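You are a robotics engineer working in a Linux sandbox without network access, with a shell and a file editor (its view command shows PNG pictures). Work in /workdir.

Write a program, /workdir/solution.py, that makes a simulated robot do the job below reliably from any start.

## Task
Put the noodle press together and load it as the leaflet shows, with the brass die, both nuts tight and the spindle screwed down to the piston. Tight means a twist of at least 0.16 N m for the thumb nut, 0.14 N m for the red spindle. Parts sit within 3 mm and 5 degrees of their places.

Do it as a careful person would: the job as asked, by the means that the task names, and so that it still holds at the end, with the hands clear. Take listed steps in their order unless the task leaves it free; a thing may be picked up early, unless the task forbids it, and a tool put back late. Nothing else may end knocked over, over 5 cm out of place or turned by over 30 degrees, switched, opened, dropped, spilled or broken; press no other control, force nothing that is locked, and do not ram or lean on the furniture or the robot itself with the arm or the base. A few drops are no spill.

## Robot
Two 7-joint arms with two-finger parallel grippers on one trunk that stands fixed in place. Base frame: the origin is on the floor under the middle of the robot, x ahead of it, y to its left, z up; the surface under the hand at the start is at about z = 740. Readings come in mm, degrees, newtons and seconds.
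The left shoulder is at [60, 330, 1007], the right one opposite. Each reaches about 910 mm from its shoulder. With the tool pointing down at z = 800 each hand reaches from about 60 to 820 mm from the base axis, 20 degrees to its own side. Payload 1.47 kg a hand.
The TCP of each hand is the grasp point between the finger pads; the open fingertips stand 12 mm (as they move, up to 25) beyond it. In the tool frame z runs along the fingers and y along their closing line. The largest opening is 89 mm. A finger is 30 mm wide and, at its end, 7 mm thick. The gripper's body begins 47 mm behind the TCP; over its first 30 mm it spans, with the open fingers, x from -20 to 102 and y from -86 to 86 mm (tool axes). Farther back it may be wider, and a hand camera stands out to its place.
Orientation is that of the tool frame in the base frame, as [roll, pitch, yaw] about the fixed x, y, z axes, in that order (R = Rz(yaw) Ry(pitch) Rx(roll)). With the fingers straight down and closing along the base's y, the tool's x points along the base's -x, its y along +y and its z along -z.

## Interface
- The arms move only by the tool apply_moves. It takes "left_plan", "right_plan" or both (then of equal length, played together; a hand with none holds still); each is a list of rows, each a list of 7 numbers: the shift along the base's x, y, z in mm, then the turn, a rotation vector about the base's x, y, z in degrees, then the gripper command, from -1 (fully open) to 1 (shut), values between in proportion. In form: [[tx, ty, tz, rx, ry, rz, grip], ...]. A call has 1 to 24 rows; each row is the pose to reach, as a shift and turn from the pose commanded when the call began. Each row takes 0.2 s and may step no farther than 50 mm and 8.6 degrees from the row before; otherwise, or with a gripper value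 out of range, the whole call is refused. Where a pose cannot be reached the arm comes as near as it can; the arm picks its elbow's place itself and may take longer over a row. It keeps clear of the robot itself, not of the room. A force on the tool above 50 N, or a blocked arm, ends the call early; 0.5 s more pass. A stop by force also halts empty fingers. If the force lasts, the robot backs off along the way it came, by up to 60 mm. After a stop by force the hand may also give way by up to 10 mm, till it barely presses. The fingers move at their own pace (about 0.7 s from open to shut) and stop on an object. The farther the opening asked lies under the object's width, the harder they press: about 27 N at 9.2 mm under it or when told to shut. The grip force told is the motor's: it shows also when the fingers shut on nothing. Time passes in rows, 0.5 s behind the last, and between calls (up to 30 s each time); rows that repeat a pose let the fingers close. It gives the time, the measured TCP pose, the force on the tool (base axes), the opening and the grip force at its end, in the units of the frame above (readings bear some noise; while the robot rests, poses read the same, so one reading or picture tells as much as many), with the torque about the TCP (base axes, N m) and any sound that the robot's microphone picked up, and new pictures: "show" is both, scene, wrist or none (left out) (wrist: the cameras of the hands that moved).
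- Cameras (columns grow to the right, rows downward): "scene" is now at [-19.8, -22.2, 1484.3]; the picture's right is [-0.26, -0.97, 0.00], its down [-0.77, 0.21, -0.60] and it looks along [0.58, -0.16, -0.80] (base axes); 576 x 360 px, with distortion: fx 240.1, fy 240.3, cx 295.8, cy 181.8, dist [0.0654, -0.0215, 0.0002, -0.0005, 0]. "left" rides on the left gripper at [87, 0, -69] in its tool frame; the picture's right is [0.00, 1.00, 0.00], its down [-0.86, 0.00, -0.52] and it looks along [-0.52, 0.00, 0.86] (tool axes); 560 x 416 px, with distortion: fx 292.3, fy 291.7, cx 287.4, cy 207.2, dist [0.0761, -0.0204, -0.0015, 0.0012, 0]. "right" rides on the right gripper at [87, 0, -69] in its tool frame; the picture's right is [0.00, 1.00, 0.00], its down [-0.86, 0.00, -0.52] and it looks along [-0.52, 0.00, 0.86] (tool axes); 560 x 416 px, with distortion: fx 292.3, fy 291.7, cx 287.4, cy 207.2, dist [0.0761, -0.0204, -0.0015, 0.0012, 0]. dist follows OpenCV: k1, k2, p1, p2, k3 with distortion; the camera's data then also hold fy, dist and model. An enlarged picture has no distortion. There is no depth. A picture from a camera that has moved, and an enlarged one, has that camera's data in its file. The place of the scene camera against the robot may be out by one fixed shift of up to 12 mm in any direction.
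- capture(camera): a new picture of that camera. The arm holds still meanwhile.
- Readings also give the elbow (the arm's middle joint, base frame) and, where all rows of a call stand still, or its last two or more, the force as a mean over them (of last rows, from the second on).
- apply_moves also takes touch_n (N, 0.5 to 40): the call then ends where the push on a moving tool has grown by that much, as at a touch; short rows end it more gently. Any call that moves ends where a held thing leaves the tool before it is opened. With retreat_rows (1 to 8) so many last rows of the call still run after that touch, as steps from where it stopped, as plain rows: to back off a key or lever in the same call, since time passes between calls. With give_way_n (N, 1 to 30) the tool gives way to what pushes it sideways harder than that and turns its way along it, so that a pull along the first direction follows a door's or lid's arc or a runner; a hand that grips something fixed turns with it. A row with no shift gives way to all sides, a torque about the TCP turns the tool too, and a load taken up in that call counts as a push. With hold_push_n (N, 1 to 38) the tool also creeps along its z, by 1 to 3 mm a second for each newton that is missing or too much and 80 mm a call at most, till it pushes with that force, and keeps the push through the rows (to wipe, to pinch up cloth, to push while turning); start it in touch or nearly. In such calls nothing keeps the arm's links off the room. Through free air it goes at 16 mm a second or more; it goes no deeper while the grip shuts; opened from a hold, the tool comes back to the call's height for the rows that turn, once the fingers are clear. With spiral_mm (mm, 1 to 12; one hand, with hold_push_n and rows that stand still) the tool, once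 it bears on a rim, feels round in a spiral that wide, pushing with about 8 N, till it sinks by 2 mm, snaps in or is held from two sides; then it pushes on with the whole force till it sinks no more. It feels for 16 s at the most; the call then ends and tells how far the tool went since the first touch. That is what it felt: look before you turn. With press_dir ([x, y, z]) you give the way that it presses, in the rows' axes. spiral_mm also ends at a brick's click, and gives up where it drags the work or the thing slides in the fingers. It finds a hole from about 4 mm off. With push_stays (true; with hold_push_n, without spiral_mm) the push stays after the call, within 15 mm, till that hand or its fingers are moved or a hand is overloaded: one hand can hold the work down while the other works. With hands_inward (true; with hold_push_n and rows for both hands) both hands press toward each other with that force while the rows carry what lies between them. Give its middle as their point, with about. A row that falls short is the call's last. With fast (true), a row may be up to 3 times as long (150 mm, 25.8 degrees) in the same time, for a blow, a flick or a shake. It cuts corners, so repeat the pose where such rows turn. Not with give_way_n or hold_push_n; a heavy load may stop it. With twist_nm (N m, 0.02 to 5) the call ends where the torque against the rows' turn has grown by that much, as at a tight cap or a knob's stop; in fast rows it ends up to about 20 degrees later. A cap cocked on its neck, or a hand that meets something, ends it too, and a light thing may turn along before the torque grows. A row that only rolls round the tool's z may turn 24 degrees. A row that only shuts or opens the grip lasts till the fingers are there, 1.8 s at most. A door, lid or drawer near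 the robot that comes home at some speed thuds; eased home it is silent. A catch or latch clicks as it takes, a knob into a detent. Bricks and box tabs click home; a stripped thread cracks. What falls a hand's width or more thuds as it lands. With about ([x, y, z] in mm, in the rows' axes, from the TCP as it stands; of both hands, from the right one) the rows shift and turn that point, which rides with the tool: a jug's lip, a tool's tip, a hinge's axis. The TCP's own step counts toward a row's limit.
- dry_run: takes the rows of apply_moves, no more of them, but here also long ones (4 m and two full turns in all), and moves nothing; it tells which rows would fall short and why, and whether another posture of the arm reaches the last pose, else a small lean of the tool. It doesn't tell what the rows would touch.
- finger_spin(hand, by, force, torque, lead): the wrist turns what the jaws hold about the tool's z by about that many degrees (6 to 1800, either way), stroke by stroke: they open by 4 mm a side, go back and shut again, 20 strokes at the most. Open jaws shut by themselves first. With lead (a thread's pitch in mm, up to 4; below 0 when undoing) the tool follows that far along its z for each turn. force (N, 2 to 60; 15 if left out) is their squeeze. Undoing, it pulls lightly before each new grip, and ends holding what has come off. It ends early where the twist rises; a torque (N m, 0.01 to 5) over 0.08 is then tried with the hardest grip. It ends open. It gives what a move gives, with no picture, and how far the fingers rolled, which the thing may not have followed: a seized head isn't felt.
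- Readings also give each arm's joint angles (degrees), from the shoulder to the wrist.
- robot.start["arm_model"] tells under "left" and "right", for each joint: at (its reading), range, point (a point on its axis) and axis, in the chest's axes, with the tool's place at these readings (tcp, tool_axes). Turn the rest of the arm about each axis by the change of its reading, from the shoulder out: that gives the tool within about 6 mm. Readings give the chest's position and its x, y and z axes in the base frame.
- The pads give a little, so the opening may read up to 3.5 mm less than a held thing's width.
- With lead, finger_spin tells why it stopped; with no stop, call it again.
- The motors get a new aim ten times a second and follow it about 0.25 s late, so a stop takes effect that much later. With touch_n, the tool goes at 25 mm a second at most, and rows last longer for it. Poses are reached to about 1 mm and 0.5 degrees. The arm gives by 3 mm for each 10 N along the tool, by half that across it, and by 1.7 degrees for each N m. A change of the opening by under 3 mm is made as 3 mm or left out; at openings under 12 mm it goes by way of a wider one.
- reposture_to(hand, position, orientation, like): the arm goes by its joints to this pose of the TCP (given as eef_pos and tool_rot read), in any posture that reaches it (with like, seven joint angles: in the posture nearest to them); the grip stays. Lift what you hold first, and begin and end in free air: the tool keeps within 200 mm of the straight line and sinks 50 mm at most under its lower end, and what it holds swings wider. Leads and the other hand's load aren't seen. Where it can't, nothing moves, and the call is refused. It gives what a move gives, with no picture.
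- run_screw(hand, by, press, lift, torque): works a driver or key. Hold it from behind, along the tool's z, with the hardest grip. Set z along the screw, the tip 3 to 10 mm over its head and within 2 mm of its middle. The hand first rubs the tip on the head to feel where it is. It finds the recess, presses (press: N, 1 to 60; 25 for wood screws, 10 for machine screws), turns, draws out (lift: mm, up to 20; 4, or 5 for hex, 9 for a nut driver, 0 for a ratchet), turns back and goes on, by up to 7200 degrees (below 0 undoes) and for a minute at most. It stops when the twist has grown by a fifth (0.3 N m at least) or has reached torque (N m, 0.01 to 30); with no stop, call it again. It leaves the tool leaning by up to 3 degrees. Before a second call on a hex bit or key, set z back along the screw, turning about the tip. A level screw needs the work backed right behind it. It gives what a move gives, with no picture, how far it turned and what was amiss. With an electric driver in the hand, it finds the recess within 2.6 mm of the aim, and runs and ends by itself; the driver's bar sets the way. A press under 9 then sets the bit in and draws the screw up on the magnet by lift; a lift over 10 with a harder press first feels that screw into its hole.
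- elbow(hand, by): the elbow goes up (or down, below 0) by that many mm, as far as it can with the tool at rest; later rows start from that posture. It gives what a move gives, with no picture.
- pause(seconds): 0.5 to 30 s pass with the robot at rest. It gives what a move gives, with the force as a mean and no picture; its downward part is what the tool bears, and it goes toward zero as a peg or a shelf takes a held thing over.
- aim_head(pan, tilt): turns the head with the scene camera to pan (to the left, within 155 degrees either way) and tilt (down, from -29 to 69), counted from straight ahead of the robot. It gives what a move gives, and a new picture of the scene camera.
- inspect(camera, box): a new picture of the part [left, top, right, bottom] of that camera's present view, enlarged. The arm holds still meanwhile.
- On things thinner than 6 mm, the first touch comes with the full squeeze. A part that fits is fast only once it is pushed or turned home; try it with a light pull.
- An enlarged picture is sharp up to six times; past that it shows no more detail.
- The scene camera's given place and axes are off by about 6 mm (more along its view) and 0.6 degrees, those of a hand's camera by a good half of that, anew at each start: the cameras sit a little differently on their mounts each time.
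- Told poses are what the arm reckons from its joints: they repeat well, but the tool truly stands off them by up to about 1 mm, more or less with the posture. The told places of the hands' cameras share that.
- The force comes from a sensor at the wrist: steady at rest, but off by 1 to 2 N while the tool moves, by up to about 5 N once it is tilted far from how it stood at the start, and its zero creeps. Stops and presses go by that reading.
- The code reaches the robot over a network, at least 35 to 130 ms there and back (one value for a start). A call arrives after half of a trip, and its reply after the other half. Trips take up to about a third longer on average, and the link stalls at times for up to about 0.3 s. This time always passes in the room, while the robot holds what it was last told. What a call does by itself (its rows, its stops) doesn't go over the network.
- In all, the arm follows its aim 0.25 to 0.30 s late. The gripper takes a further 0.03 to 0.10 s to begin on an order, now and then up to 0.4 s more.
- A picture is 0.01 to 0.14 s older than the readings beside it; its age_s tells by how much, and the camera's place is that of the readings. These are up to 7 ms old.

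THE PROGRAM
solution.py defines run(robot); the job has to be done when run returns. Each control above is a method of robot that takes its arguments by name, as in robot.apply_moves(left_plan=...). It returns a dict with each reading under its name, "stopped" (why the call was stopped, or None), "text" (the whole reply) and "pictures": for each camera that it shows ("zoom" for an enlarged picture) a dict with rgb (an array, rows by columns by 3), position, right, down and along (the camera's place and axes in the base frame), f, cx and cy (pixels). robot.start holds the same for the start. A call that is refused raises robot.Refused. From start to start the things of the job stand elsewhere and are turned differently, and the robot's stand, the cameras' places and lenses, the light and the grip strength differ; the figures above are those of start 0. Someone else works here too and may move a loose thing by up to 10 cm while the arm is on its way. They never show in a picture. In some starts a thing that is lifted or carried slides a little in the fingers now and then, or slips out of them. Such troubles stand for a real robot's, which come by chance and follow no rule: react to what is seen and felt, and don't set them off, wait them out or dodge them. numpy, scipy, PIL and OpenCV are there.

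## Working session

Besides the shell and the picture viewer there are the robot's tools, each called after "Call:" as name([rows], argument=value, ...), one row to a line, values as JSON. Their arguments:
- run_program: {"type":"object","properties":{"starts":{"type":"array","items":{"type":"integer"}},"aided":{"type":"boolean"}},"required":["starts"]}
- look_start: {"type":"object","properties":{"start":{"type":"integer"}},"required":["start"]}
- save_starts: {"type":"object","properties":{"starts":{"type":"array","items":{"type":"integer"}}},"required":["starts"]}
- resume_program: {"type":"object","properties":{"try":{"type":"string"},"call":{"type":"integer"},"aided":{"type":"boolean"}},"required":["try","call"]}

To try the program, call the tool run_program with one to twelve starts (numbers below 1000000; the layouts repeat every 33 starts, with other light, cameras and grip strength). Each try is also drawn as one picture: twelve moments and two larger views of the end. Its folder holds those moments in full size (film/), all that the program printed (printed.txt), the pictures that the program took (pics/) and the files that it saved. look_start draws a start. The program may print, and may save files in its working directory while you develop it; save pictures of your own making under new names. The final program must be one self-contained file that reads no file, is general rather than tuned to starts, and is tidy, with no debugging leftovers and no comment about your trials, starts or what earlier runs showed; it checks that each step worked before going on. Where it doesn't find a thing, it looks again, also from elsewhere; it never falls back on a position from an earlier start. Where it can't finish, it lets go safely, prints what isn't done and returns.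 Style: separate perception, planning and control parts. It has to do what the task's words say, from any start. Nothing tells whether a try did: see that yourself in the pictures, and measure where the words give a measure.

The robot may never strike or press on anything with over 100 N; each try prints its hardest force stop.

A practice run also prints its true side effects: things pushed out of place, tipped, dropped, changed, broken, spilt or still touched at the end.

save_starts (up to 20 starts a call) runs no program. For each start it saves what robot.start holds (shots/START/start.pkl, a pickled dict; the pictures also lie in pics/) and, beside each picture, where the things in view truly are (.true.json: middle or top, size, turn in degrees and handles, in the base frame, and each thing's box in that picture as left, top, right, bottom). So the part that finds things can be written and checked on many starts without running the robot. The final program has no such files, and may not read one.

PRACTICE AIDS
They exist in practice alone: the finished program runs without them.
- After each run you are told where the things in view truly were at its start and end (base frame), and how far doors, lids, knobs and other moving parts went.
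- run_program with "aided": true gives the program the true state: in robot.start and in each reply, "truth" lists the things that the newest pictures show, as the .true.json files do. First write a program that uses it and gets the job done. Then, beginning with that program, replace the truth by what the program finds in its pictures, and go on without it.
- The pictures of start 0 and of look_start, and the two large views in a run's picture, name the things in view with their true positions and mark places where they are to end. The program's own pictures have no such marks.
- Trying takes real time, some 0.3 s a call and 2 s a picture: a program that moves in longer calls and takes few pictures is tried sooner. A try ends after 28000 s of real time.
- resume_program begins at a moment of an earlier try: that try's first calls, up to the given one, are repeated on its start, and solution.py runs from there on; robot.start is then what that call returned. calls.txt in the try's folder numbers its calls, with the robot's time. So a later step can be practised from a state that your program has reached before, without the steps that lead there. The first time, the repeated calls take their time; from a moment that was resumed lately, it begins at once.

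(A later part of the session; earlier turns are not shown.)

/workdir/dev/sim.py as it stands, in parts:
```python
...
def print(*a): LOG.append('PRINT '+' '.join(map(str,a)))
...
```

Call:
run_program(starts=[111,112,113,114,115,116,117,118,119,120,121,122])

```text
start 111: the program ran to its end; ended at 1919 s after 1105 calls; force stops 0; side effects: none; picture: runs/047_start111/film.png
truly, at the start (base frame, mm): noodle press stand middle [679.0, 29.0, 847.0], turned -9.0 degrees; noodle dish middle [511.0, 214.0, 759.0], turned -16.0 degrees; wooden cradle middle [704.0, 352.0, 748.0], turned 93.0 degrees; brass die middle [758.0, 148.0, 750.0], turned 128.0 degrees; steel barrel middle [507.0, -33.0, 775.0], turned -171.0 degrees; rice dough middle [595.0, -389.0, 766.0], turned -150.0 degrees; piston middle [741.0, -270.0, 757.0], turned -180.0 degrees; cross bar middle [807.0, -172.0, 749.0], turned 8.0 degrees; thumb nut middle [613.0, -168.0, 748.0], turned 43.0 degrees; thumb nut middle [472.0, -263.0, 748.0], turned -132.0 degrees; red spindle middle [557.0, -142.0, 756.0], turned -65.0 degrees; dough board middle [513.0, -383.0, 742.0], turned -97.0 degrees; spindle rest middle [694.0, -389.0, 755.0], turned -97.0 degrees; slotted steel die middle [596.0, 363.0, 750.0], turned -97.0 degrees
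truly, at the end (base frame, mm): noodle press stand middle [675.0, 56.0, 847.0], turned -23.0 degrees; noodle dish middle [674.0, 57.0, 783.0], turned -9.0 degrees; wooden cradle middle [675.0, 56.0, 824.0], turned -23.0 degrees; brass die middle [675.0, 56.0, 834.0], turned 74.0 degrees; steel barrel middle [675.0, 56.0, 872.0], turned 120.0 degrees; piston middle [675.0, 57.0, 907.0], turned 167.0 degrees; cross bar middle [675.0, 56.0, 936.0], turned -23.0 degrees; thumb nut middle [601.0, 88.0, 950.0], turned 53.0 degrees; thumb nut middle [748.0, 24.0, 950.0], turned -119.0 degrees; red spindle middle [740.0, -129.0, 756.0], turned 107.0 degrees
the thumb nut is tight at 0.29 N m
the thumb nut is tight at 0.29 N m
setback: the fingers met something on their way to the spindle
setback: the spindle doesn't catch its thread
setback: the spindle doesn't catch its thread
setback: the spindle lies differently than seen before
setback: the fingers didn't close on the spindle
setback: the spindle lies differently than seen before
setback: the spindle doesn't catch its thread
setback: the spindle doesn't catch its thread
setback: the fingers didn't close on the spindle
setback: the spindle doesn't catch its thread
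setback: the spindle doesn't catch its thread
setback: the spindle doesn't catch its thread
setback: the spindle doesn't catch its thread
setback: the spindle doesn't catch its thread
setback: the spindle doesn't catch its thread
setback: the spindle doesn't catch its thread
stopped: the spindle doesn't catch its thread
not done: spindle

start 112: the program ran to its end; ended at 1325 s after 743 calls; force stops 0; side effects: none; picture: runs/047_start112/film.png
truly, at the start (base frame, mm): noodle press stand middle [438.0, -93.0, 847.0], turned -174.0 degrees; noodle dish middle [393.0, 152.0, 759.0], turned -166.0 degrees; wooden cradle middle [560.0, 273.0, 748.0], turned -88.0 degrees; brass die middle [547.0, 84.0, 750.0], turned 106.0 degrees; steel barrel middle [610.0, -290.0, 775.0], turned 140.0 degrees; rice dough middle [553.0, -419.0, 769.0], turned -173.0 degrees; piston middle [624.0, -77.0, 757.0], turned 21.0 degrees; cross bar middle [546.0, -532.0, 749.0], turned -179.0 degrees; thumb nut middle [688.0, -312.0, 748.0], turned -121.0 degrees; thumb nut middle [472.0, -196.0, 748.0], turned 117.0 degrees; red spindle middle [359.0, -295.0, 756.0], turned -154.0 degrees; dough board middle [509.0, -438.0, 742.0], turned -90.0 degrees; spindle rest middle [624.0, -418.0, 755.0], turned -82.0 degrees; slotted steel die middle [343.0, 286.0, 750.0], turned -82.0 degrees; noodle press leaflet middle [799.0, 75.0, 873.0], turned -70.0 degrees
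truly, at the end (base frame, mm): noodle press stand middle [438.0, -93.0, 847.0], turned -174.0 degrees; noodle dish middle [438.0, -93.0, 783.0], turned -168.0 degrees; wooden cradle middle [438.0, -93.0, 824.0], turned 6.0 degrees; brass die middle [439.0, -93.0, 834.0], turned 98.0 degrees; steel barrel middle [439.0, -94.0, 872.0], turned -179.0 degrees; piston middle [440.0, -94.0, 907.0], turned 21.0 degrees; cross bar middle [438.0, -93.0, 936.0], turned -173.0 degrees; thumb nut middle [358.0, -102.0, 950.0], turned 76.0 degrees; thumb nut middle [517.0, -84.0, 950.0], turned -164.0 degrees; red spindle middle [438.0, -93.0, 957.0], turned -128.0 degrees
setback: the fingers didn't close on the dish
setback: the dish lies differently than seen before
the thumb nut is tight at 0.30 N m
setback: the thumb nut slipped in the right hand
the thumb nut is tight at 0.31 N m
the spindle is tight at 0.46 N m
the press is put together and loaded

start 113: the program ran to its end; ended at 1160 s after 642 calls; force stops 0; side effects: none; picture: runs/047_start113/film.png
truly, at the start (base frame, mm): noodle press stand middle [584.0, -109.0, 847.0], turned -88.0 degrees; noodle dish middle [427.0, -159.0, 759.0], turned 72.0 degrees; wooden cradle middle [666.0, 180.0, 748.0], turned 109.0 degrees; brass die middle [511.0, 110.0, 750.0], turned -99.0 degrees; steel barrel middle [789.0, -314.0, 775.0], turned -128.0 degrees; rice dough middle [359.0, -518.0, 766.0], turned -14.0 degrees; piston middle [360.0, -427.0, 757.0], turned -107.0 degrees; cross bar middle [531.0, -316.0, 749.0], turned -174.0 degrees; thumb nut middle [723.0, -52.0, 748.0], turned 43.0 degrees; thumb nut middle [395.0, -251.0, 748.0], turned -87.0 degrees; red spindle middle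 [540.0, -529.0, 756.0], turned -134.0 degrees; dough board middle [435.0, -445.0, 742.0], turned -98.0 degrees; spindle rest middle [615.0, -455.0, 755.0], turned -98.0 degrees
truly, at the end (base frame, mm): noodle press stand middle [584.0, -109.0, 847.0], turned -88.0 degrees; noodle dish middle [585.0, -109.0, 783.0], turned 129.0 degrees; wooden cradle middle [583.0, -109.0, 824.0], turned 92.0 degrees; brass die middle [584.0, -109.0, 834.0], turned -102.0 degrees; steel barrel middle [584.0, -108.0, 872.0], turned -76.0 degrees; piston middle [584.0, -109.0, 908.0], turned -70.0 degrees; cross bar middle [584.0, -108.0, 936.0], turned -88.0 degrees; thumb nut middle [581.0, -29.0, 950.0], turned 33.0 degrees; thumb nut middle [586.0, -189.0, 950.0], turned -74.0 degrees; red spindle middle [584.0, -108.0, 957.0], turned -173.0 degrees
the thumb nut is tight at 0.31 N m
the thumb nut is tight at 0.34 N m
the spindle is tight at 0.45 N m
the press is put together and loaded

start 114: the program ran to its end; ended at 1202 s after 632 calls; force stops 0; side effects: none; picture: runs/047_start114/film.png
truly, at the start (base frame, mm): noodle press stand middle [468.0, -105.0, 847.0], turned 19.0 degrees; noodle dish middle [421.0, 99.0, 759.0], turned -83.0 degrees; wooden cradle middle [630.0, 119.0, 748.0], turned -79.0 degrees; brass die middle [439.0, 209.0, 750.0], turned -97.0 degrees; steel barrel middle [445.0, -448.0, 775.0], turned -23.0 degrees; piston middle [330.0, -286.0, 757.0], turned 118.0 degrees; cross bar middle [635.0, -365.0, 749.0], turned -143.0 degrees; thumb nut middle [632.0, -120.0, 748.0], turned 74.0 degrees; thumb nut middle [621.0, -211.0, 748.0], turned -5.0 degrees; red spindle middle [512.0, -349.0, 756.0], turned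 44.0 degrees; dough board middle [339.0, -458.0, 742.0], turned -102.0 degrees; spindle rest middle [518.0, -481.0, 755.0], turned -102.0 degrees; slotted steel die middle [491.0, 277.0, 750.0], turned -102.0 degrees
truly, at the end (base frame, mm): noodle press stand middle [468.0, -105.0, 847.0], turned 19.0 degrees; noodle dish middle [468.0, -104.0, 783.0], turned -96.0 degrees; wooden cradle middle [469.0, -105.0, 824.0], turned 19.0 degrees; brass die middle [469.0, -105.0, 834.0], turned -103.0 degrees; steel barrel middle [469.0, -105.0, 872.0], turned 40.0 degrees; piston middle [468.0, -105.0, 908.0], turned 137.0 degrees; cross bar middle [468.0, -104.0, 936.0], turned -161.0 degrees; thumb nut middle [543.0, -79.0, 950.0], turned 82.0 degrees; thumb nut middle [392.0, -131.0, 950.0], turned -11.0 degrees; red spindle middle [468.0, -104.0, 957.0], turned -21.0 degrees
the thumb nut is tight at 0.29 N m
the thumb nut is tight at 0.34 N m
setback: the spindle lies differently than seen before
the spindle is tight at 0.46 N m
the press is put together and loaded

start 115: the program ran to its end; ended at 1218 s after 649 calls; force stops 0; side effects: none; picture: runs/047_start115/film.png
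truly, at the start (base frame, mm): noodle press stand middle [534.0, 25.0, 847.0], turned -87.0 degrees; noodle dish middle [390.0, 79.0, 759.0], turned -179.0 degrees; wooden cradle middle [573.0, 310.0, 748.0], turned -58.0 degrees; brass die middle [414.0, 261.0, 750.0], turned -161.0 degrees; steel barrel middle [304.0, -274.0, 775.0], turned -42.0 degrees; rice dough middle [729.0, -327.0, 766.0], turned -129.0 degrees; piston middle [490.0, -390.0, 757.0], turned 149.0 degrees; cross bar middle [412.0, -147.0, 749.0], turned -93.0 degrees; thumb nut middle [492.0, -220.0, 748.0], turned 87.0 degrees; thumb nut middle [364.0, -36.0, 748.0], turned 20.0 degrees; red spindle middle [355.0, -424.0, 756.0], turned 99.0 degrees; dough board middle [401.0, -321.0, 742.0], turned -92.0 degrees; spindle rest middle [582.0, -314.0, 755.0], turned -92.0 degrees
truly, at the end (base frame, mm): noodle press stand middle [534.0, 25.0, 847.0], turned -87.0 degrees; noodle dish middle [534.0, 26.0, 783.0], turned 144.0 degrees; wooden cradle middle [534.0, 25.0, 824.0], turned -86.0 degrees; brass die middle [534.0, 25.0, 834.0], turned 173.0 degrees; steel barrel middle [534.0, 24.0, 872.0], turned -8.0 degrees; rice dough middle [534.0, 24.0, 863.0], turned -85.0 degrees; piston middle [534.0, 25.0, 908.0], turned -157.0 degrees; cross bar middle [535.0, 25.0, 936.0], turned -87.0 degrees; thumb nut middle [539.0, -55.0, 950.0], turned 109.0 degrees; thumb nut middle [530.0, 105.0, 950.0], turned 45.0 degrees; red spindle middle [535.0, 25.0, 957.0], turned -106.0 degrees
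the thumb nut is tight at 0.33 N m
the thumb nut is tight at 0.32 N m
the spindle is tight at 0.34 N m
the press is put together and loaded

start 116: the program ran to its end; ended at 1238 s after 691 calls; force stops 0; side effects: none; picture: runs/047_start116/film.png
truly, at the start (base frame, mm): noodle press stand middle [606.0, 147.0, 847.0], turned -86.0 degrees; noodle dish middle [564.0, 319.0, 759.0], turned -88.0 degrees; wooden cradle middle [719.0, 437.0, 748.0], turned 58.0 degrees; brass die middle [511.0, 415.0, 750.0], turned -85.0 degrees; steel barrel middle [590.0, -50.0, 775.0], turned -133.0 degrees; rice dough middle [645.0, -318.0, 766.0], turned 89.0 degrees; piston middle [738.0, 124.0, 757.0], turned 46.0 degrees; cross bar middle [671.0, -82.0, 749.0], turned 85.0 degrees; thumb nut middle [770.0, -63.0, 748.0], turned 80.0 degrees; thumb nut middle [504.0, 93.0, 748.0], turned -55.0 degrees; red spindle middle [557.0, -265.0, 759.0], turned 63.0 degrees; slotted steel die middle [558.0, 509.0, 750.0], turned -88.0 degrees; dough board middle [587.0, -241.0, 742.0], turned -88.0 degrees
truly, at the end (base frame, mm): noodle press stand middle [606.0, 147.0, 847.0], turned -86.0 degrees; noodle dish middle [606.0, 147.0, 783.0], turned -151.0 degrees; wooden cradle middle [606.0, 146.0, 824.0], turned -86.0 degrees; brass die middle [607.0, 146.0, 834.0], turned -136.0 degrees; steel barrel middle [607.0, 146.0, 872.0], turned -138.0 degrees; piston middle [607.0, 146.0, 907.0], turned 83.0 degrees; cross bar middle [607.0, 147.0, 936.0], turned 94.0 degrees; thumb nut middle [612.0, 67.0, 950.0], turned 53.0 degrees; thumb nut middle [600.0, 226.0, 950.0], turned -17.0 degrees; red spindle middle [607.0, 147.0, 957.0],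 turned -96.0 degrees
setback: the fingers didn't close on the piston
setback: the piston lies differently than seen before
the thumb nut is tight at 0.31 N m
the thumb nut is tight at 0.29 N m
setback: the spindle slipped in the right hand
setback: the spindle slipped in the right hand
the spindle is tight at 0.53 N m
the press is put together and loaded

start 117: the program ran to its end; ended at 1174 s after 632 calls; force stops 0; side effects: none; picture: runs/047_start117/film.png
truly, at the start (base frame, mm): noodle press stand middle [574.0, -74.0, 847.0], turned 82.0 degrees; noodle dish middle [518.0, 123.0, 759.0], turned -80.0 degrees; wooden cradle middle [721.0, 149.0, 748.0], turned 101.0 degrees; brass die middle [528.0, 244.0, 750.0], turned -127.0 degrees; steel barrel middle [517.0, -285.0, 775.0], turned 44.0 degrees; rice dough middle [683.0, -163.0, 766.0], turned 78.0 degrees; piston middle [708.0, -288.0, 757.0], turned -178.0 degrees; cross bar middle [582.0, -380.0, 749.0], turned 87.0 degrees; thumb nut middle [698.0, -55.0, 748.0], turned 131.0 degrees; thumb nut middle [426.0, -219.0, 748.0], turned -66.0 degrees; red spindle middle [546.0, -550.0, 756.0], turned -62.0 degrees; dough board middle [481.0, -420.0, 742.0], turned -96.0 degrees; steamer lid middle [616.0, 629.0, 766.0], turned -96.0 degrees; slotted steel die middle [554.0, 326.0, 750.0], turned -96.0 degrees; spindle rest middle [662.0, -424.0, 755.0], turned -96.0 degrees; pandan rice cake middle [565.0, 792.0, 753.0], turned -96.0 degrees
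truly, at the end (base frame, mm): noodle press stand middle [574.0, -74.0, 847.0], turned 82.0 degrees; noodle dish middle [574.0, -75.0, 783.0], turned -126.0 degrees; wooden cradle middle [574.0, -75.0, 824.0], turned 83.0 degrees; brass die middle [575.0, -75.0, 834.0], turned -174.0 degrees; steel barrel middle [575.0, -75.0, 872.0], turned 82.0 degrees; piston middle [576.0, -74.0, 908.0], turned -150.0 degrees; cross bar middle [575.0, -74.0, 936.0], turned -98.0 degrees; thumb nut middle [585.0, 5.0, 950.0], turned 98.0 degrees; thumb nut middle [564.0, -154.0, 950.0], turned -37.0 degrees; red spindle middle [575.0, -74.0, 957.0], turned -123.0 degrees
the thumb nut is tight at 0.31 N m
the thumb nut is tight at 0.34 N m
the spindle is tight at 0.40 N m
the press is put together and loaded

start 118: the program ran to its end; ended at 1201 s after 658 calls; force stops 0; side effects: none; picture: runs/047_start118/film.png
truly, at the start (base frame, mm): noodle press stand middle [554.0, 150.0, 847.0], turned -81.0 degrees; noodle dish middle [370.0, 253.0, 759.0], turned -46.0 degrees; wooden cradle middle [632.0, 473.0, 748.0], turned -76.0 degrees; brass die middle [405.0, 373.0, 750.0], turned -4.0 degrees; steel barrel middle [441.0, -82.0, 775.0], turned -11.0 degrees; rice dough middle [472.0, -157.0, 769.0], turned -174.0 degrees; piston middle [588.0, -279.0, 757.0], turned -87.0 degrees; cross bar middle [589.0, -95.0, 749.0], turned -83.0 degrees; thumb nut middle [421.0, 19.0, 748.0], turned -162.0 degrees; thumb nut middle [696.0, -37.0, 748.0], turned -79.0 degrees; red spindle middle [667.0, 176.0, 756.0], turned -165.0 degrees; dough board middle [465.0, -206.0, 742.0], turned -67.0 degrees; spindle rest middle [664.0, -155.0, 755.0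], turned -83.0 degrees; slotted steel die middle [386.0, 551.0, 750.0], turned -83.0 degrees; noodle press leaflet middle [825.0, 410.0, 873.0], turned -88.0 degrees
truly, at the end (base frame, mm): noodle press stand middle [554.0, 150.0, 847.0], turned -81.0 degrees; noodle dish middle [554.0, 149.0, 783.0], turned -121.0 degrees; wooden cradle middle [554.0, 149.0, 824.0], turned 99.0 degrees; brass die middle [554.0, 149.0, 834.0], turned -39.0 degrees; steel barrel middle [555.0, 149.0, 872.0], turned -12.0 degrees; piston middle [555.0, 149.0, 907.0], turned -119.0 degrees; cross bar middle [555.0, 149.0, 936.0], turned -81.0 degrees; thumb nut middle [542.0, 229.0, 950.0], turned -117.0 degrees; thumb nut middle [567.0, 71.0, 950.0], turned -107.0 degrees; red spindle middle [555.0, 149.0, 957.0], turned -97.0 degrees
setback: the cradle slipped in the left hand
setback: the barrel lies differently than seen before
the thumb nut is tight at 0.29 N m
setback: the thumb nut slipped in the right hand
the thumb nut is tight at 0.31 N m
the spindle is tight at 0.45 N m
the press is put together and loaded

start 119: the program ran to its end; ended at 1191 s after 665 calls; force stops 0; side effects: none; picture: runs/047_start119/film.png
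truly, at the start (base frame, mm): noodle press stand middle [589.0, -138.0, 847.0], turned -86.0 degrees; noodle dish middle [443.0, 15.0, 759.0], turned -89.0 degrees; wooden cradle middle [619.0, 116.0, 748.0], turned -101.0 degrees; brass die middle [481.0, 199.0, 750.0], turned -101.0 degrees; steel barrel middle [745.0, -225.0, 775.0], turned -141.0 degrees; rice dough middle [681.0, -521.0, 766.0], turned 178.0 degrees; piston middle [435.0, -577.0, 757.0], turned 144.0 degrees; cross bar middle [451.0, -325.0, 749.0], turned -34.0 degrees; thumb nut middle [440.0, -159.0, 748.0], turned -7.0 degrees; thumb nut middle [345.0, -403.0, 748.0], turned 150.0 degrees; red spindle middle [649.0, -322.0, 756.0], turned 114.0 degrees; dough board middle [407.0, -462.0, 742.0], turned -98.0 degrees; spindle rest middle [587.0, -472.0, 755.0], turned -98.0 degrees; slotted steel die middle [504.0, 281.0, 750.0], turned -98.0 degrees
truly, at the end (base frame, mm): noodle press stand middle [589.0, -138.0, 847.0], turned -86.0 degrees; noodle dish middle [589.0, -138.0, 783.0], turned -131.0 degrees; wooden cradle middle [589.0, -137.0, 824.0], turned -86.0 degrees; brass die middle [590.0, -137.0, 834.0], turned -101.0 degrees; steel barrel middle [589.0, -137.0, 872.0], turned -90.0 degrees; piston middle [589.0, -137.0, 907.0], turned -175.0 degrees; cross bar middle [589.0, -137.0, 936.0], turned 94.0 degrees; thumb nut middle [583.0, -58.0, 950.0], turned -11.0 degrees; thumb nut middle [595.0, -217.0, 950.0], turned -165.0 degrees; red spindle middle [589.0, -137.0, 957.0], turned -103.0 degrees
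setback: the fingers didn't close on the barrel
setback: the barrel lies differently than seen before
setback: the piston slipped in the right hand
setback: the piston slipped in the right hand
the thumb nut is tight at 0.29 N m
the thumb nut is tight at 0.28 N m
the spindle is tight at 0.36 N m
the press is put together and loaded

start 120: the program ran to its end; ended at 1162 s after 628 calls; force stops 0; side effects: none; picture: runs/047_start120/film.png
truly, at the start (base frame, mm): noodle press stand middle [613.0, 203.0, 847.0], turned -79.0 degrees; noodle dish middle [445.0, 336.0, 759.0], turned 103.0 degrees; wooden cradle middle [618.0, 465.0, 748.0], turned -121.0 degrees; brass die middle [453.0, 477.0, 750.0], turned 24.0 degrees; steel barrel middle [740.0, 5.0, 775.0], turned -3.0 degrees; rice dough middle [569.0, -101.0, 769.0], turned 127.0 degrees; piston middle [643.0, -261.0, 757.0], turned -27.0 degrees; cross bar middle [675.0, -86.0, 749.0], turned -74.0 degrees; thumb nut middle [530.0, 40.0, 748.0], turned 68.0 degrees; thumb nut middle [522.0, 153.0, 748.0], turned -31.0 degrees; red spindle middle [745.0, 200.0, 756.0], turned -30.0 degrees; dough board middle [557.0, -148.0, 742.0], turned -92.0 degrees
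truly, at the end (base frame, mm): noodle press stand middle [612.0, 203.0, 847.0], turned -79.0 degrees; noodle dish middle [613.0, 202.0, 783.0], turned 44.0 degrees; wooden cradle middle [612.0, 202.0, 824.0], turned 102.0 degrees; brass die middle [613.0, 202.0, 834.0], turned -20.0 degrees; steel barrel middle [613.0, 203.0, 872.0], turned -26.0 degrees; rice dough middle [614.0, 205.0, 863.0], turned 138.0 degrees; piston middle [613.0, 203.0, 908.0], turned -40.0 degrees; cross bar middle [613.0, 203.0, 936.0], turned -79.0 degrees; thumb nut middle [628.0, 124.0, 950.0], turned 92.0 degrees; thumb nut middle [597.0, 281.0, 950.0], turned 92.0 degrees; red spindle middle [613.0, 203.0, 957.0], turned -34.0 degrees
the thumb nut is tight at 0.31 N m
the thumb nut is tight at 0.30 N m
the spindle is tight at 0.47 N m
the press is put together and loaded

start 121: the program ran to its end; ended at 286 s after 216 calls; force stops 1, the hardest at 58 N; side effects: press bowl is still touched; picture: runs/047_start121/film.png
truly, at the start (base frame, mm): noodle press stand middle [653.0, 40.0, 847.0], turned -179.0 degrees; noodle dish middle [467.0, 97.0, 759.0], turned 9.0 degrees; wooden cradle middle [655.0, 212.0, 748.0], turned 35.0 degrees; brass die middle [487.0, -59.0, 750.0], turned -124.0 degrees; steel barrel middle [622.0, -181.0, 775.0], turned -48.0 degrees; rice dough middle [550.0, -216.0, 766.0], turned -79.0 degrees; piston middle [758.0, -187.0, 757.0], turned 25.0 degrees; cross bar middle [532.0, -487.0, 749.0], turned 180.0 degrees; thumb nut middle [705.0, -313.0, 748.0], turned 73.0 degrees; thumb nut middle [509.0, -292.0, 748.0], turned 79.0 degrees; red spindle middle [686.0, -497.0, 756.0], turned -102.0 degrees; dough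 board middle [506.0, -402.0, 742.0], turned -89.0 degrees; slotted steel die middle [485.0, 348.0, 750.0], turned -89.0 degrees; spindle rest middle [686.0, -383.0, 755.0], turned -89.0 degrees
truly, at the end (base frame, mm): noodle press stand middle [655.0, 35.0, 847.0], turned -177.0 degrees; noodle dish middle [494.0, 81.0, 818.0], turned 1.0 degrees; wooden cradle middle [655.0, 212.0, 748.0], turned 35.0 degrees; brass die middle [487.0, -59.0, 750.0], turned -124.0 degrees; steel barrel middle [622.0, -181.0, 775.0], turned -48.0 degrees; rice dough middle [550.0, -216.0, 766.0], turned -79.0 degrees; piston middle [758.0, -187.0, 757.0], turned 25.0 degrees; cross bar middle [532.0, -487.0, 749.0], turned 180.0 degrees; thumb nut middle [705.0, -313.0, 748.0], turned 73.0 degrees; thumb nut middle [509.0, -292.0, 748.0], turned 79.0 degrees; red spindle middle [686.0, -497.0, 756.0], turned -102.0 degrees; slotted steel die middle [485.0, 348.0, 750.0], turned -89.0 degrees; noodle press leaflet middle [904.0, 140.0, 873.0], turned -88.0 degrees
setback: the dish isn't seen in the left hand
setback: the dish isn't seen in the left hand
setback: the dish isn't seen in the left hand
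setback: the dish isn't seen in the left hand
setback: the dish isn't seen in the left hand
setback: the dish isn't seen in the left hand
setback: the dish isn't seen in the left hand
setback: the dish isn't seen in the left hand
setback: the dish isn't seen in the left hand
setback: the dish isn't seen in the left hand
setback: the dish isn't seen in the left hand
setback: the dish isn't seen in the left hand
setback: the dish isn't seen in the left hand
setback: the dish isn't seen in the left hand
setback: the dish isn't seen in the left hand
setback: the dish isn't seen in the left hand
stopped: the dish isn't seen in the left hand
not done: dish, cradle, brass die, barrel, dough, piston, cross bar, thumb nut, thumb nut, spindle
setback: the left arm stopped: stopped in row 12 (left hand): the force on the tool passed its limit at 58 N (the readings are from after the stop); the commanded pose is now the measured one
setback: the dish isn't seen in the left hand
setback: the dish isn't seen in the left hand
setback: the dish isn't seen in the left hand
setback: the dish isn't seen in the left hand
setback: the dish isn't seen in the left hand
setback: the dish isn't seen in the left hand
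setback: the dish isn't seen in the left hand
setback: the dish isn't seen in the left hand
setback: the dish isn't seen in the left hand
setback: the dish isn't seen in the left hand
setback: the dish isn't seen in the left hand
setback: the dish isn't seen in the left hand
setback: the dish isn't seen in the left hand
setback: the dish isn't seen in the left hand
setback: the dish isn't seen in the left hand

start 122: the program ran to its end; ended at 1366 s after 754 calls; force stops 0; side effects: none; picture: runs/047_start122/film.png
truly, at the start (base frame, mm): noodle press stand middle [585.0, 157.0, 847.0], turned -74.0 degrees; noodle dish middle [437.0, 333.0, 759.0], turned -74.0 degrees; wooden cradle middle [582.0, 455.0, 748.0], turned -85.0 degrees; brass die middle [447.0, 197.0, 750.0], turned -26.0 degrees; steel barrel middle [451.0, 82.0, 775.0], turned 24.0 degrees; rice dough middle [741.0, 119.0, 766.0], turned -168.0 degrees; piston middle [549.0, -356.0, 757.0], turned 122.0 degrees; cross bar middle [632.0, -152.0, 749.0], turned 108.0 degrees; thumb nut middle [735.0, -239.0, 748.0], turned -43.0 degrees; thumb nut middle [791.0, 167.0, 748.0], turned 8.0 degrees; red spindle middle [850.0, -262.0, 756.0], turned -57.0 degrees; dough board middle [548.0, -222.0, 742.0], turned -79.0 degrees; spindle rest middle [722.0, -174.0, 755.0], turned -79.0 degrees; slotted steel die middle [404.0, 514.0, 750.0], turned -79.0 degrees
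truly, at the end (base frame, mm): noodle press stand middle [585.0, 157.0, 847.0], turned -74.0 degrees; noodle dish middle [585.0, 156.0, 783.0], turned -158.0 degrees; wooden cradle middle [584.0, 157.0, 824.0], turned 106.0 degrees; brass die middle [585.0, 157.0, 834.0], turned -9.0 degrees; steel barrel middle [586.0, 156.0, 873.0], turned 27.0 degrees; rice dough middle [585.0, 155.0, 863.0], turned -171.0 degrees; piston middle [586.0, 157.0, 907.0], turned -116.0 degrees; cross bar middle [585.0, 157.0, 936.0], turned 106.0 degrees; thumb nut middle [607.0, 80.0, 950.0], turned -102.0 degrees; thumb nut middle [562.0, 234.0, 950.0], turned -23.0 degrees; red spindle middle [585.0, 157.0, 958.0], turned -178.0 degrees
the thumb nut is tight at 0.29 N m
the thumb nut is tight at 0.28 N m
setback: the spindle isn't where it was seen
setback: the spindle lies differently than seen before
setback: the spindle doesn't go in; it stays 4 mm too high
setback: the spindle has caught on one side
the spindle is tight at 0.28 N m
the press is put together and loaded
```

```bash
cd /workdir
cat mont.py; ls runs/047_start121/pics | grep png | head -40 | tr '\n' ' '; sed -n 1,52p runs/047_start121/calls.txt | cut -c1-110 | tail -22
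```

```text
import sys
from PIL import Image, ImageDraw
def mont(files,out,cols=2,scale=1.0,label=True):
    ims=[Image.open(f).convert('RGB') for f in files]
    ims=[i.resize((int(i.width*scale),int(i.height*scale)),Image.LANCZOS) for i in ims]
    w=max(i.width for i in ims);h=max(i.height for i in ims)
    rows=(len(ims)+cols-1)//cols
    M=Image.new('RGB',(w*cols,h*rows))
    for k,i in enumerate(ims):
        if label: ImageDraw.Draw(i).text((3,3),'/'.join(files[k].split('/')[-3:]),fill=(255,255,0))
        M.paste(i,((k%cols)*w,(k//cols)*h))
    M.save(out)
if __name__=='__main__':
    mont(sys.argv[4:],sys.argv[1],int(sys.argv[2]),float(sys.argv[3]))
000_left.png 000_right.png 000_scene.png 008_scene.png 009_zoom.png 013_zoom.png 017_zoom.png 020_zoom.png 023_zoom.png 027_zoom.png 031_zoom.png 035_zoom.png 038_zoom.png 041_scene.png 042_zoom.png 043_zoom.png 044_zoom.png 045_zoom.png 046_zoom.png 047_zoom.png 048_zoom.png 051_zoom.png 059_zoom.png 065_zoom.png 070_zoom.png 076_zoom.png 082_zoom.png 087_zoom.png 093_zoom.png 098_zoom.png 104_zoom.png 109_zoom.png 115_zoom.png 120_zoom.png 126_zoom.png 131_zoom.png 137_zoom.png 142_zoom.png 144_zoom.png 152_zoom.png 31 75.6 s apply_moves
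32 76.7 s aim_head
33 76.8 s inspect
34 76.8 s inspect
35 76.9 s inspect
36 76.9 s inspect
37 77.0 s inspect
38 77.0 s inspect
39 77.9 s inspect
40 111.3 s apply_moves
41 111.3 s inspect
42 112.4 s apply_moves
43 115.5 s apply_moves
44 116.3 s apply_moves
45 117.2 s apply_moves
46 118.4 s apply_moves
47 120.0 s apply_moves
48 120.0 s inspect
49 121.6 s apply_moves
50 122.6 s apply_moves
51 123.5 s apply_moves
52 124.5 s apply_moves
```

View /workdir/runs/047_start121/film.png

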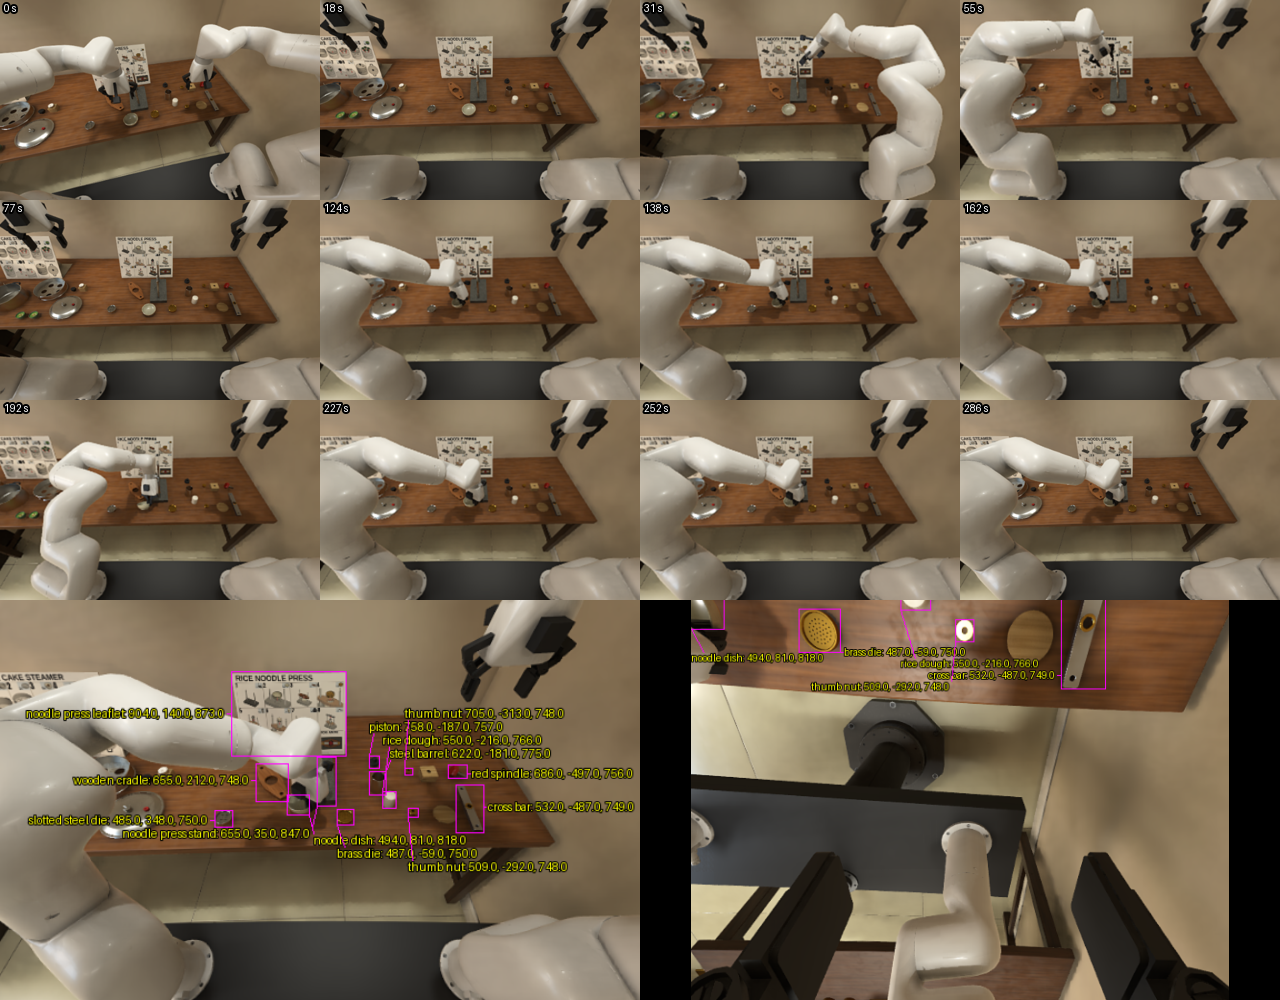

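```bash
cd /workdir; P=runs/047_start121/pics; python3 mont.py /tmp/a.png 2 0.9 $P/048_zoom.png $P/051_zoom.png $P/059_zoom.png $P/152_zoom.png; for n in 051 059; do python3 -c "
import json;d=json.load(open('$P/${n}_zoom.json'));print({k:d[k] for k in ('position','along','right','f')})"; done
```

```text
{'position': [573.1, 111.5, 931.9], 'along': [-0.505, 0.1583, -0.8484], 'right': [-0.4979, -0.8564, 0.1365], 'f': 569.5}
{'position': [569.5, 102.4, 897.6], 'along': [-0.5088, 0.151, -0.8476], 'right': [-0.4947, -0.8569, 0.1443], 'f': 429.8}
```

View /tmp/a.png

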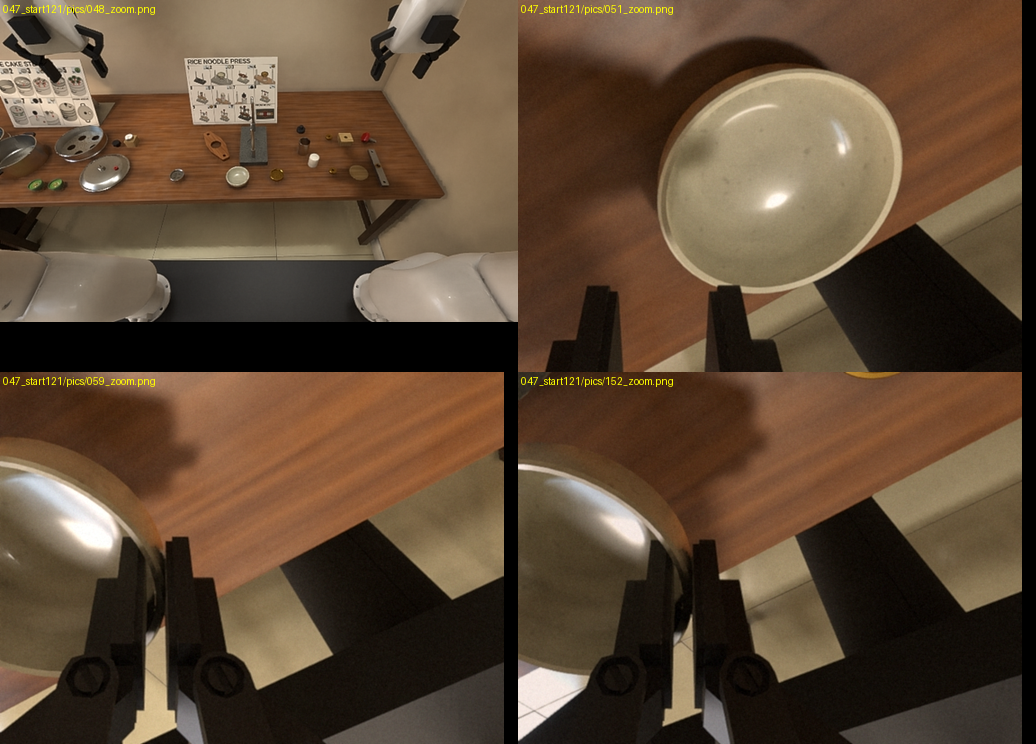

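View /workdir/runs/047_start111/film.png

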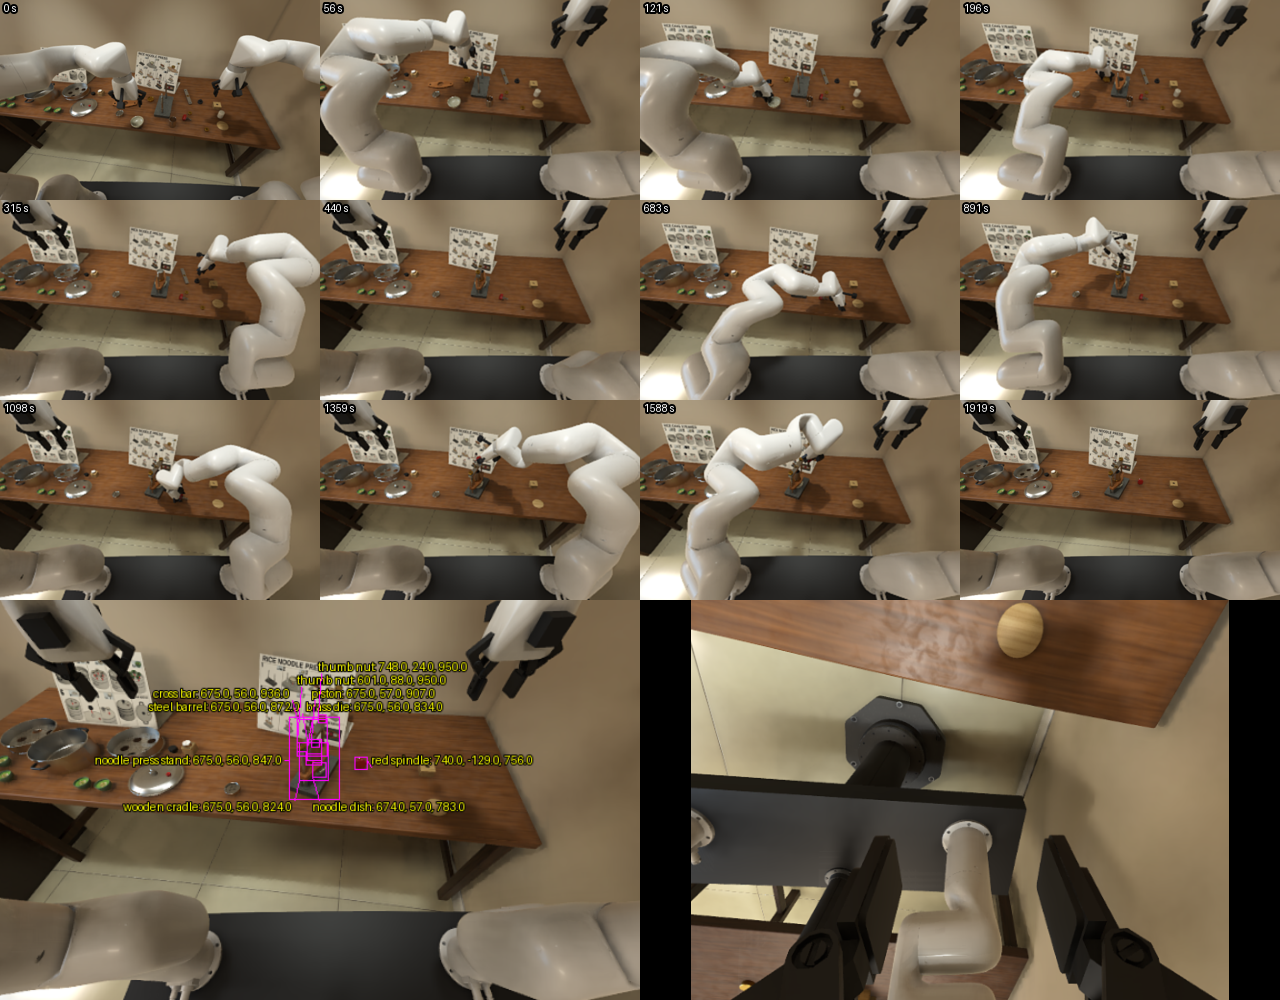

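```bash
cd /workdir; grep -n inspect runs/047_start111/calls.txt | awk '{print $1":"$2}' | cut -d: -f2- | tail -n +48 | head -48 | tr '\n' ' '; echo; ls runs/047_start111/pics | grep zoom.png | tail -n +48 | head -48 | sed 's/_zoom.png//' | tr '\n' ' '
```

```text
158:298.1 163:306.6 166:310.3 167:310.8 169:314.7 176:323.9 178:330.0 179:330.4 188:343.2 189:344.1 191:347.7 198:357.2 201:363.7 202:364.4 218:384.3 221:389.5 222:390.2 224:394.3 231:404.1 234:412.1 235:412.6 240:419.0 256:445.4 257:446.2 367:671.3 368:672.0 371:678.7 378:688.3 382:698.4 383:698.8 388:705.1 400:723.9 401:724.8 605:1060.9 606:1061.8 610:1073.8 611:1074.5 612:1076.6 613:1077.3 619:1088.0 620:1088.8 621:1090.7 622:1091.4 629:1101.8 633:1112.3 634:1113.4 635:1115.5 640:1125.8 
1113 1119 1126 1131 1132 1133 1138 1159 116 119 120 131 134 135 138 145 149 150 161 164 165 169 180 184 185 190 193 194 197 204 206 207 217 218 220 228 231 232 249 252 253 256 263 266 267 273 290 291 
```

```bash
cd /workdir; cat > /tmp/t.py <<'EOF'
import glob,re
rows=[]
for f in sorted(glob.glob('/workdir/runs/0[34]*/log.txt')):
    L=[l for l in open(f) if ' J ' not in l]; step=None; ft=[]; pulls=[]; ins=None
    for l in L+['== step x']:
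        if 'inserted' in l: ins=float(l.split()[-1])
        if 'first turn' in l: w=l.split('first turn')[1].split(); ft.append((float(w[0]),float(w[1])))
        elif ' pull ' in l: w=l.split('pull')[1].replace('[',' ').replace(']',' ').split(); pulls.append((float(w[0]),float(w[3])))
        elif ft or pulls:
            if step=='9' and pulls: rows.append((sum(a for a,_ in ft),f.split('/')[3][:12],ins,len(pulls),pulls[-1][1]))
            ft=[];pulls=[]
        if '== step' in l: step=l.split()[-1]
print(len(rows))
for r in sorted(rows):
    if r[0]<75 or r[4]>-3: print(r)
print([int(r[0]) for r in sorted(rows)])
EOF
python3 /tmp/t.py; P=runs/047_start111/pics; ls $P | grep zoom.png | sed 's/_zoom.png//' | sort -n | awk '$1>625 && $1<790' | tr '\n' ' '; sed -n 629,690p runs/047_start111/calls.txt | awk '{printf "%s:%s%s ", $1, $2, substr($4,1,1)}'
```

```text
62
(20.0, '037_start7', -0.39, 2, -5.2)
(20.0, '046_start106', -0.05, 2, -6.3)
(20.0, '046_start205', -0.19, 2, -6.6)
(30.0, '034_start5', 1.98, 5, -1.1)
(30.0, '038_start71', 0.28, 5, -3.6)
(30.0, '040_start30', 1.18, 2, -3.49)
(40.0, '037_start45', 0.35, 3, -3.49)
(40.0, '038_start50', -0.06, 2, -5.8)
(40.0, '041_start30', -0.03, 2, -6.2)
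(40.0, '041_start45', 0.0, 2, -5.79)
(40.0, '041_start63', -0.03, 3, -6.31)
(50.0, '034_start45', 0.65, 3, -3.69)
(50.0, '037_start46', -0.11, 2, -7.9)
(50.0, '046_start204', 0.44, 3, -3.7)
(60.0, '034_start38', 0.89, 5, -3.2)
(60.0, '037_start13', 0.35, 2, -5.9)
(60.0, '037_start35', 0.63, 2, -3.7)
(60.0, '037_start44', -0.34, 4, -4.91)
(60.0, '041_start54', -0.06, 2, -4.9)
(60.0, '042_start68', 0.11, 2, -5.5)
(60.0, '046_start200', 0.12, 2, -7.5)
(60.0, '046_start203', 0.23, 4, -4.4)
(70.0, '037_start9', 0.75, 1, -3.7)
(111.0, '041_start56', -4.09, 3, -1.6)
(120.0, '041_start56', -3.78, 3, -1.39)
[20, 20, 20, 30, 30, 30, 40, 40, 40, 40, 40, 50, 50, 50, 60, 60, 60, 60, 60, 60, 60, 60, 70, 80, 90, 90, 99, 99, 99, 99, 99, 111, 111, 120, 120, 120, 129, 129, 140, 152, 152, 152, 160, 160, 168, 168, 168, 168, 168, 168, 180, 180, 180, 180, 180, 180, 180, 180, 180, 180, 180, 180]
655 656 660 661 662 663 669 670 671 672 680 684 685 686 691 708 710 711 712 718 735 738 744 745 746 749 763 769 776 780 781 782 788 629:1101.8i 630:1107.6a 631:1108.9r 632:1112.2a 633:1112.3i 634:1113.4i 635:1115.5i 636:1121.1a 637:1121.9a 638:1123.0a 639:1125.7a 640:1125.8i 641:1128.7a 642:1130.5a 643:1131.6a 644:1132.7a 645:1133.8a 646:1134.9a 647:1136.0a 648:1137.0a 649:1138.1a 650:1139.2a 651:1140.3a 652:1141.8a 653:1142.9a 654:1144.0a 655:1145.0a 656:1146.1a 657:1146.2i 658:1151.7a 659:1151.9i 660:1153.0i 661:1155.1i 662:1160.5a 663:1161.3a 664:1162.4a 665:1165.3a 666:1165.4i 667:1168.3a 668:1170.4a 669:1171.5a 670:1172.5a 671:1173.6a 672:1174.7a 673:1175.8a 674:1176.9a 675:1177.9a 676:1179.0a 677:1180.1a 678:1181.6a 679:1182.7a 680:1183.8a 681:1184.9a 682:1186.0a 683:1186.1i 684:1191.7a 685:1195.6a 686:1195.7i 687:1197.9a 688:1200.5a 689:1201.7a 690:1203.6a 
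```

```bash
cd /workdir; P=runs/047_start111/pics; python3 mont.py /tmp/a.png 3 0.72 $P/684_zoom.png $P/685_zoom.png $P/686_zoom.png $P/691_zoom.png $P/718_zoom.png $P/788_zoom.png
```

```text
(no output)
```

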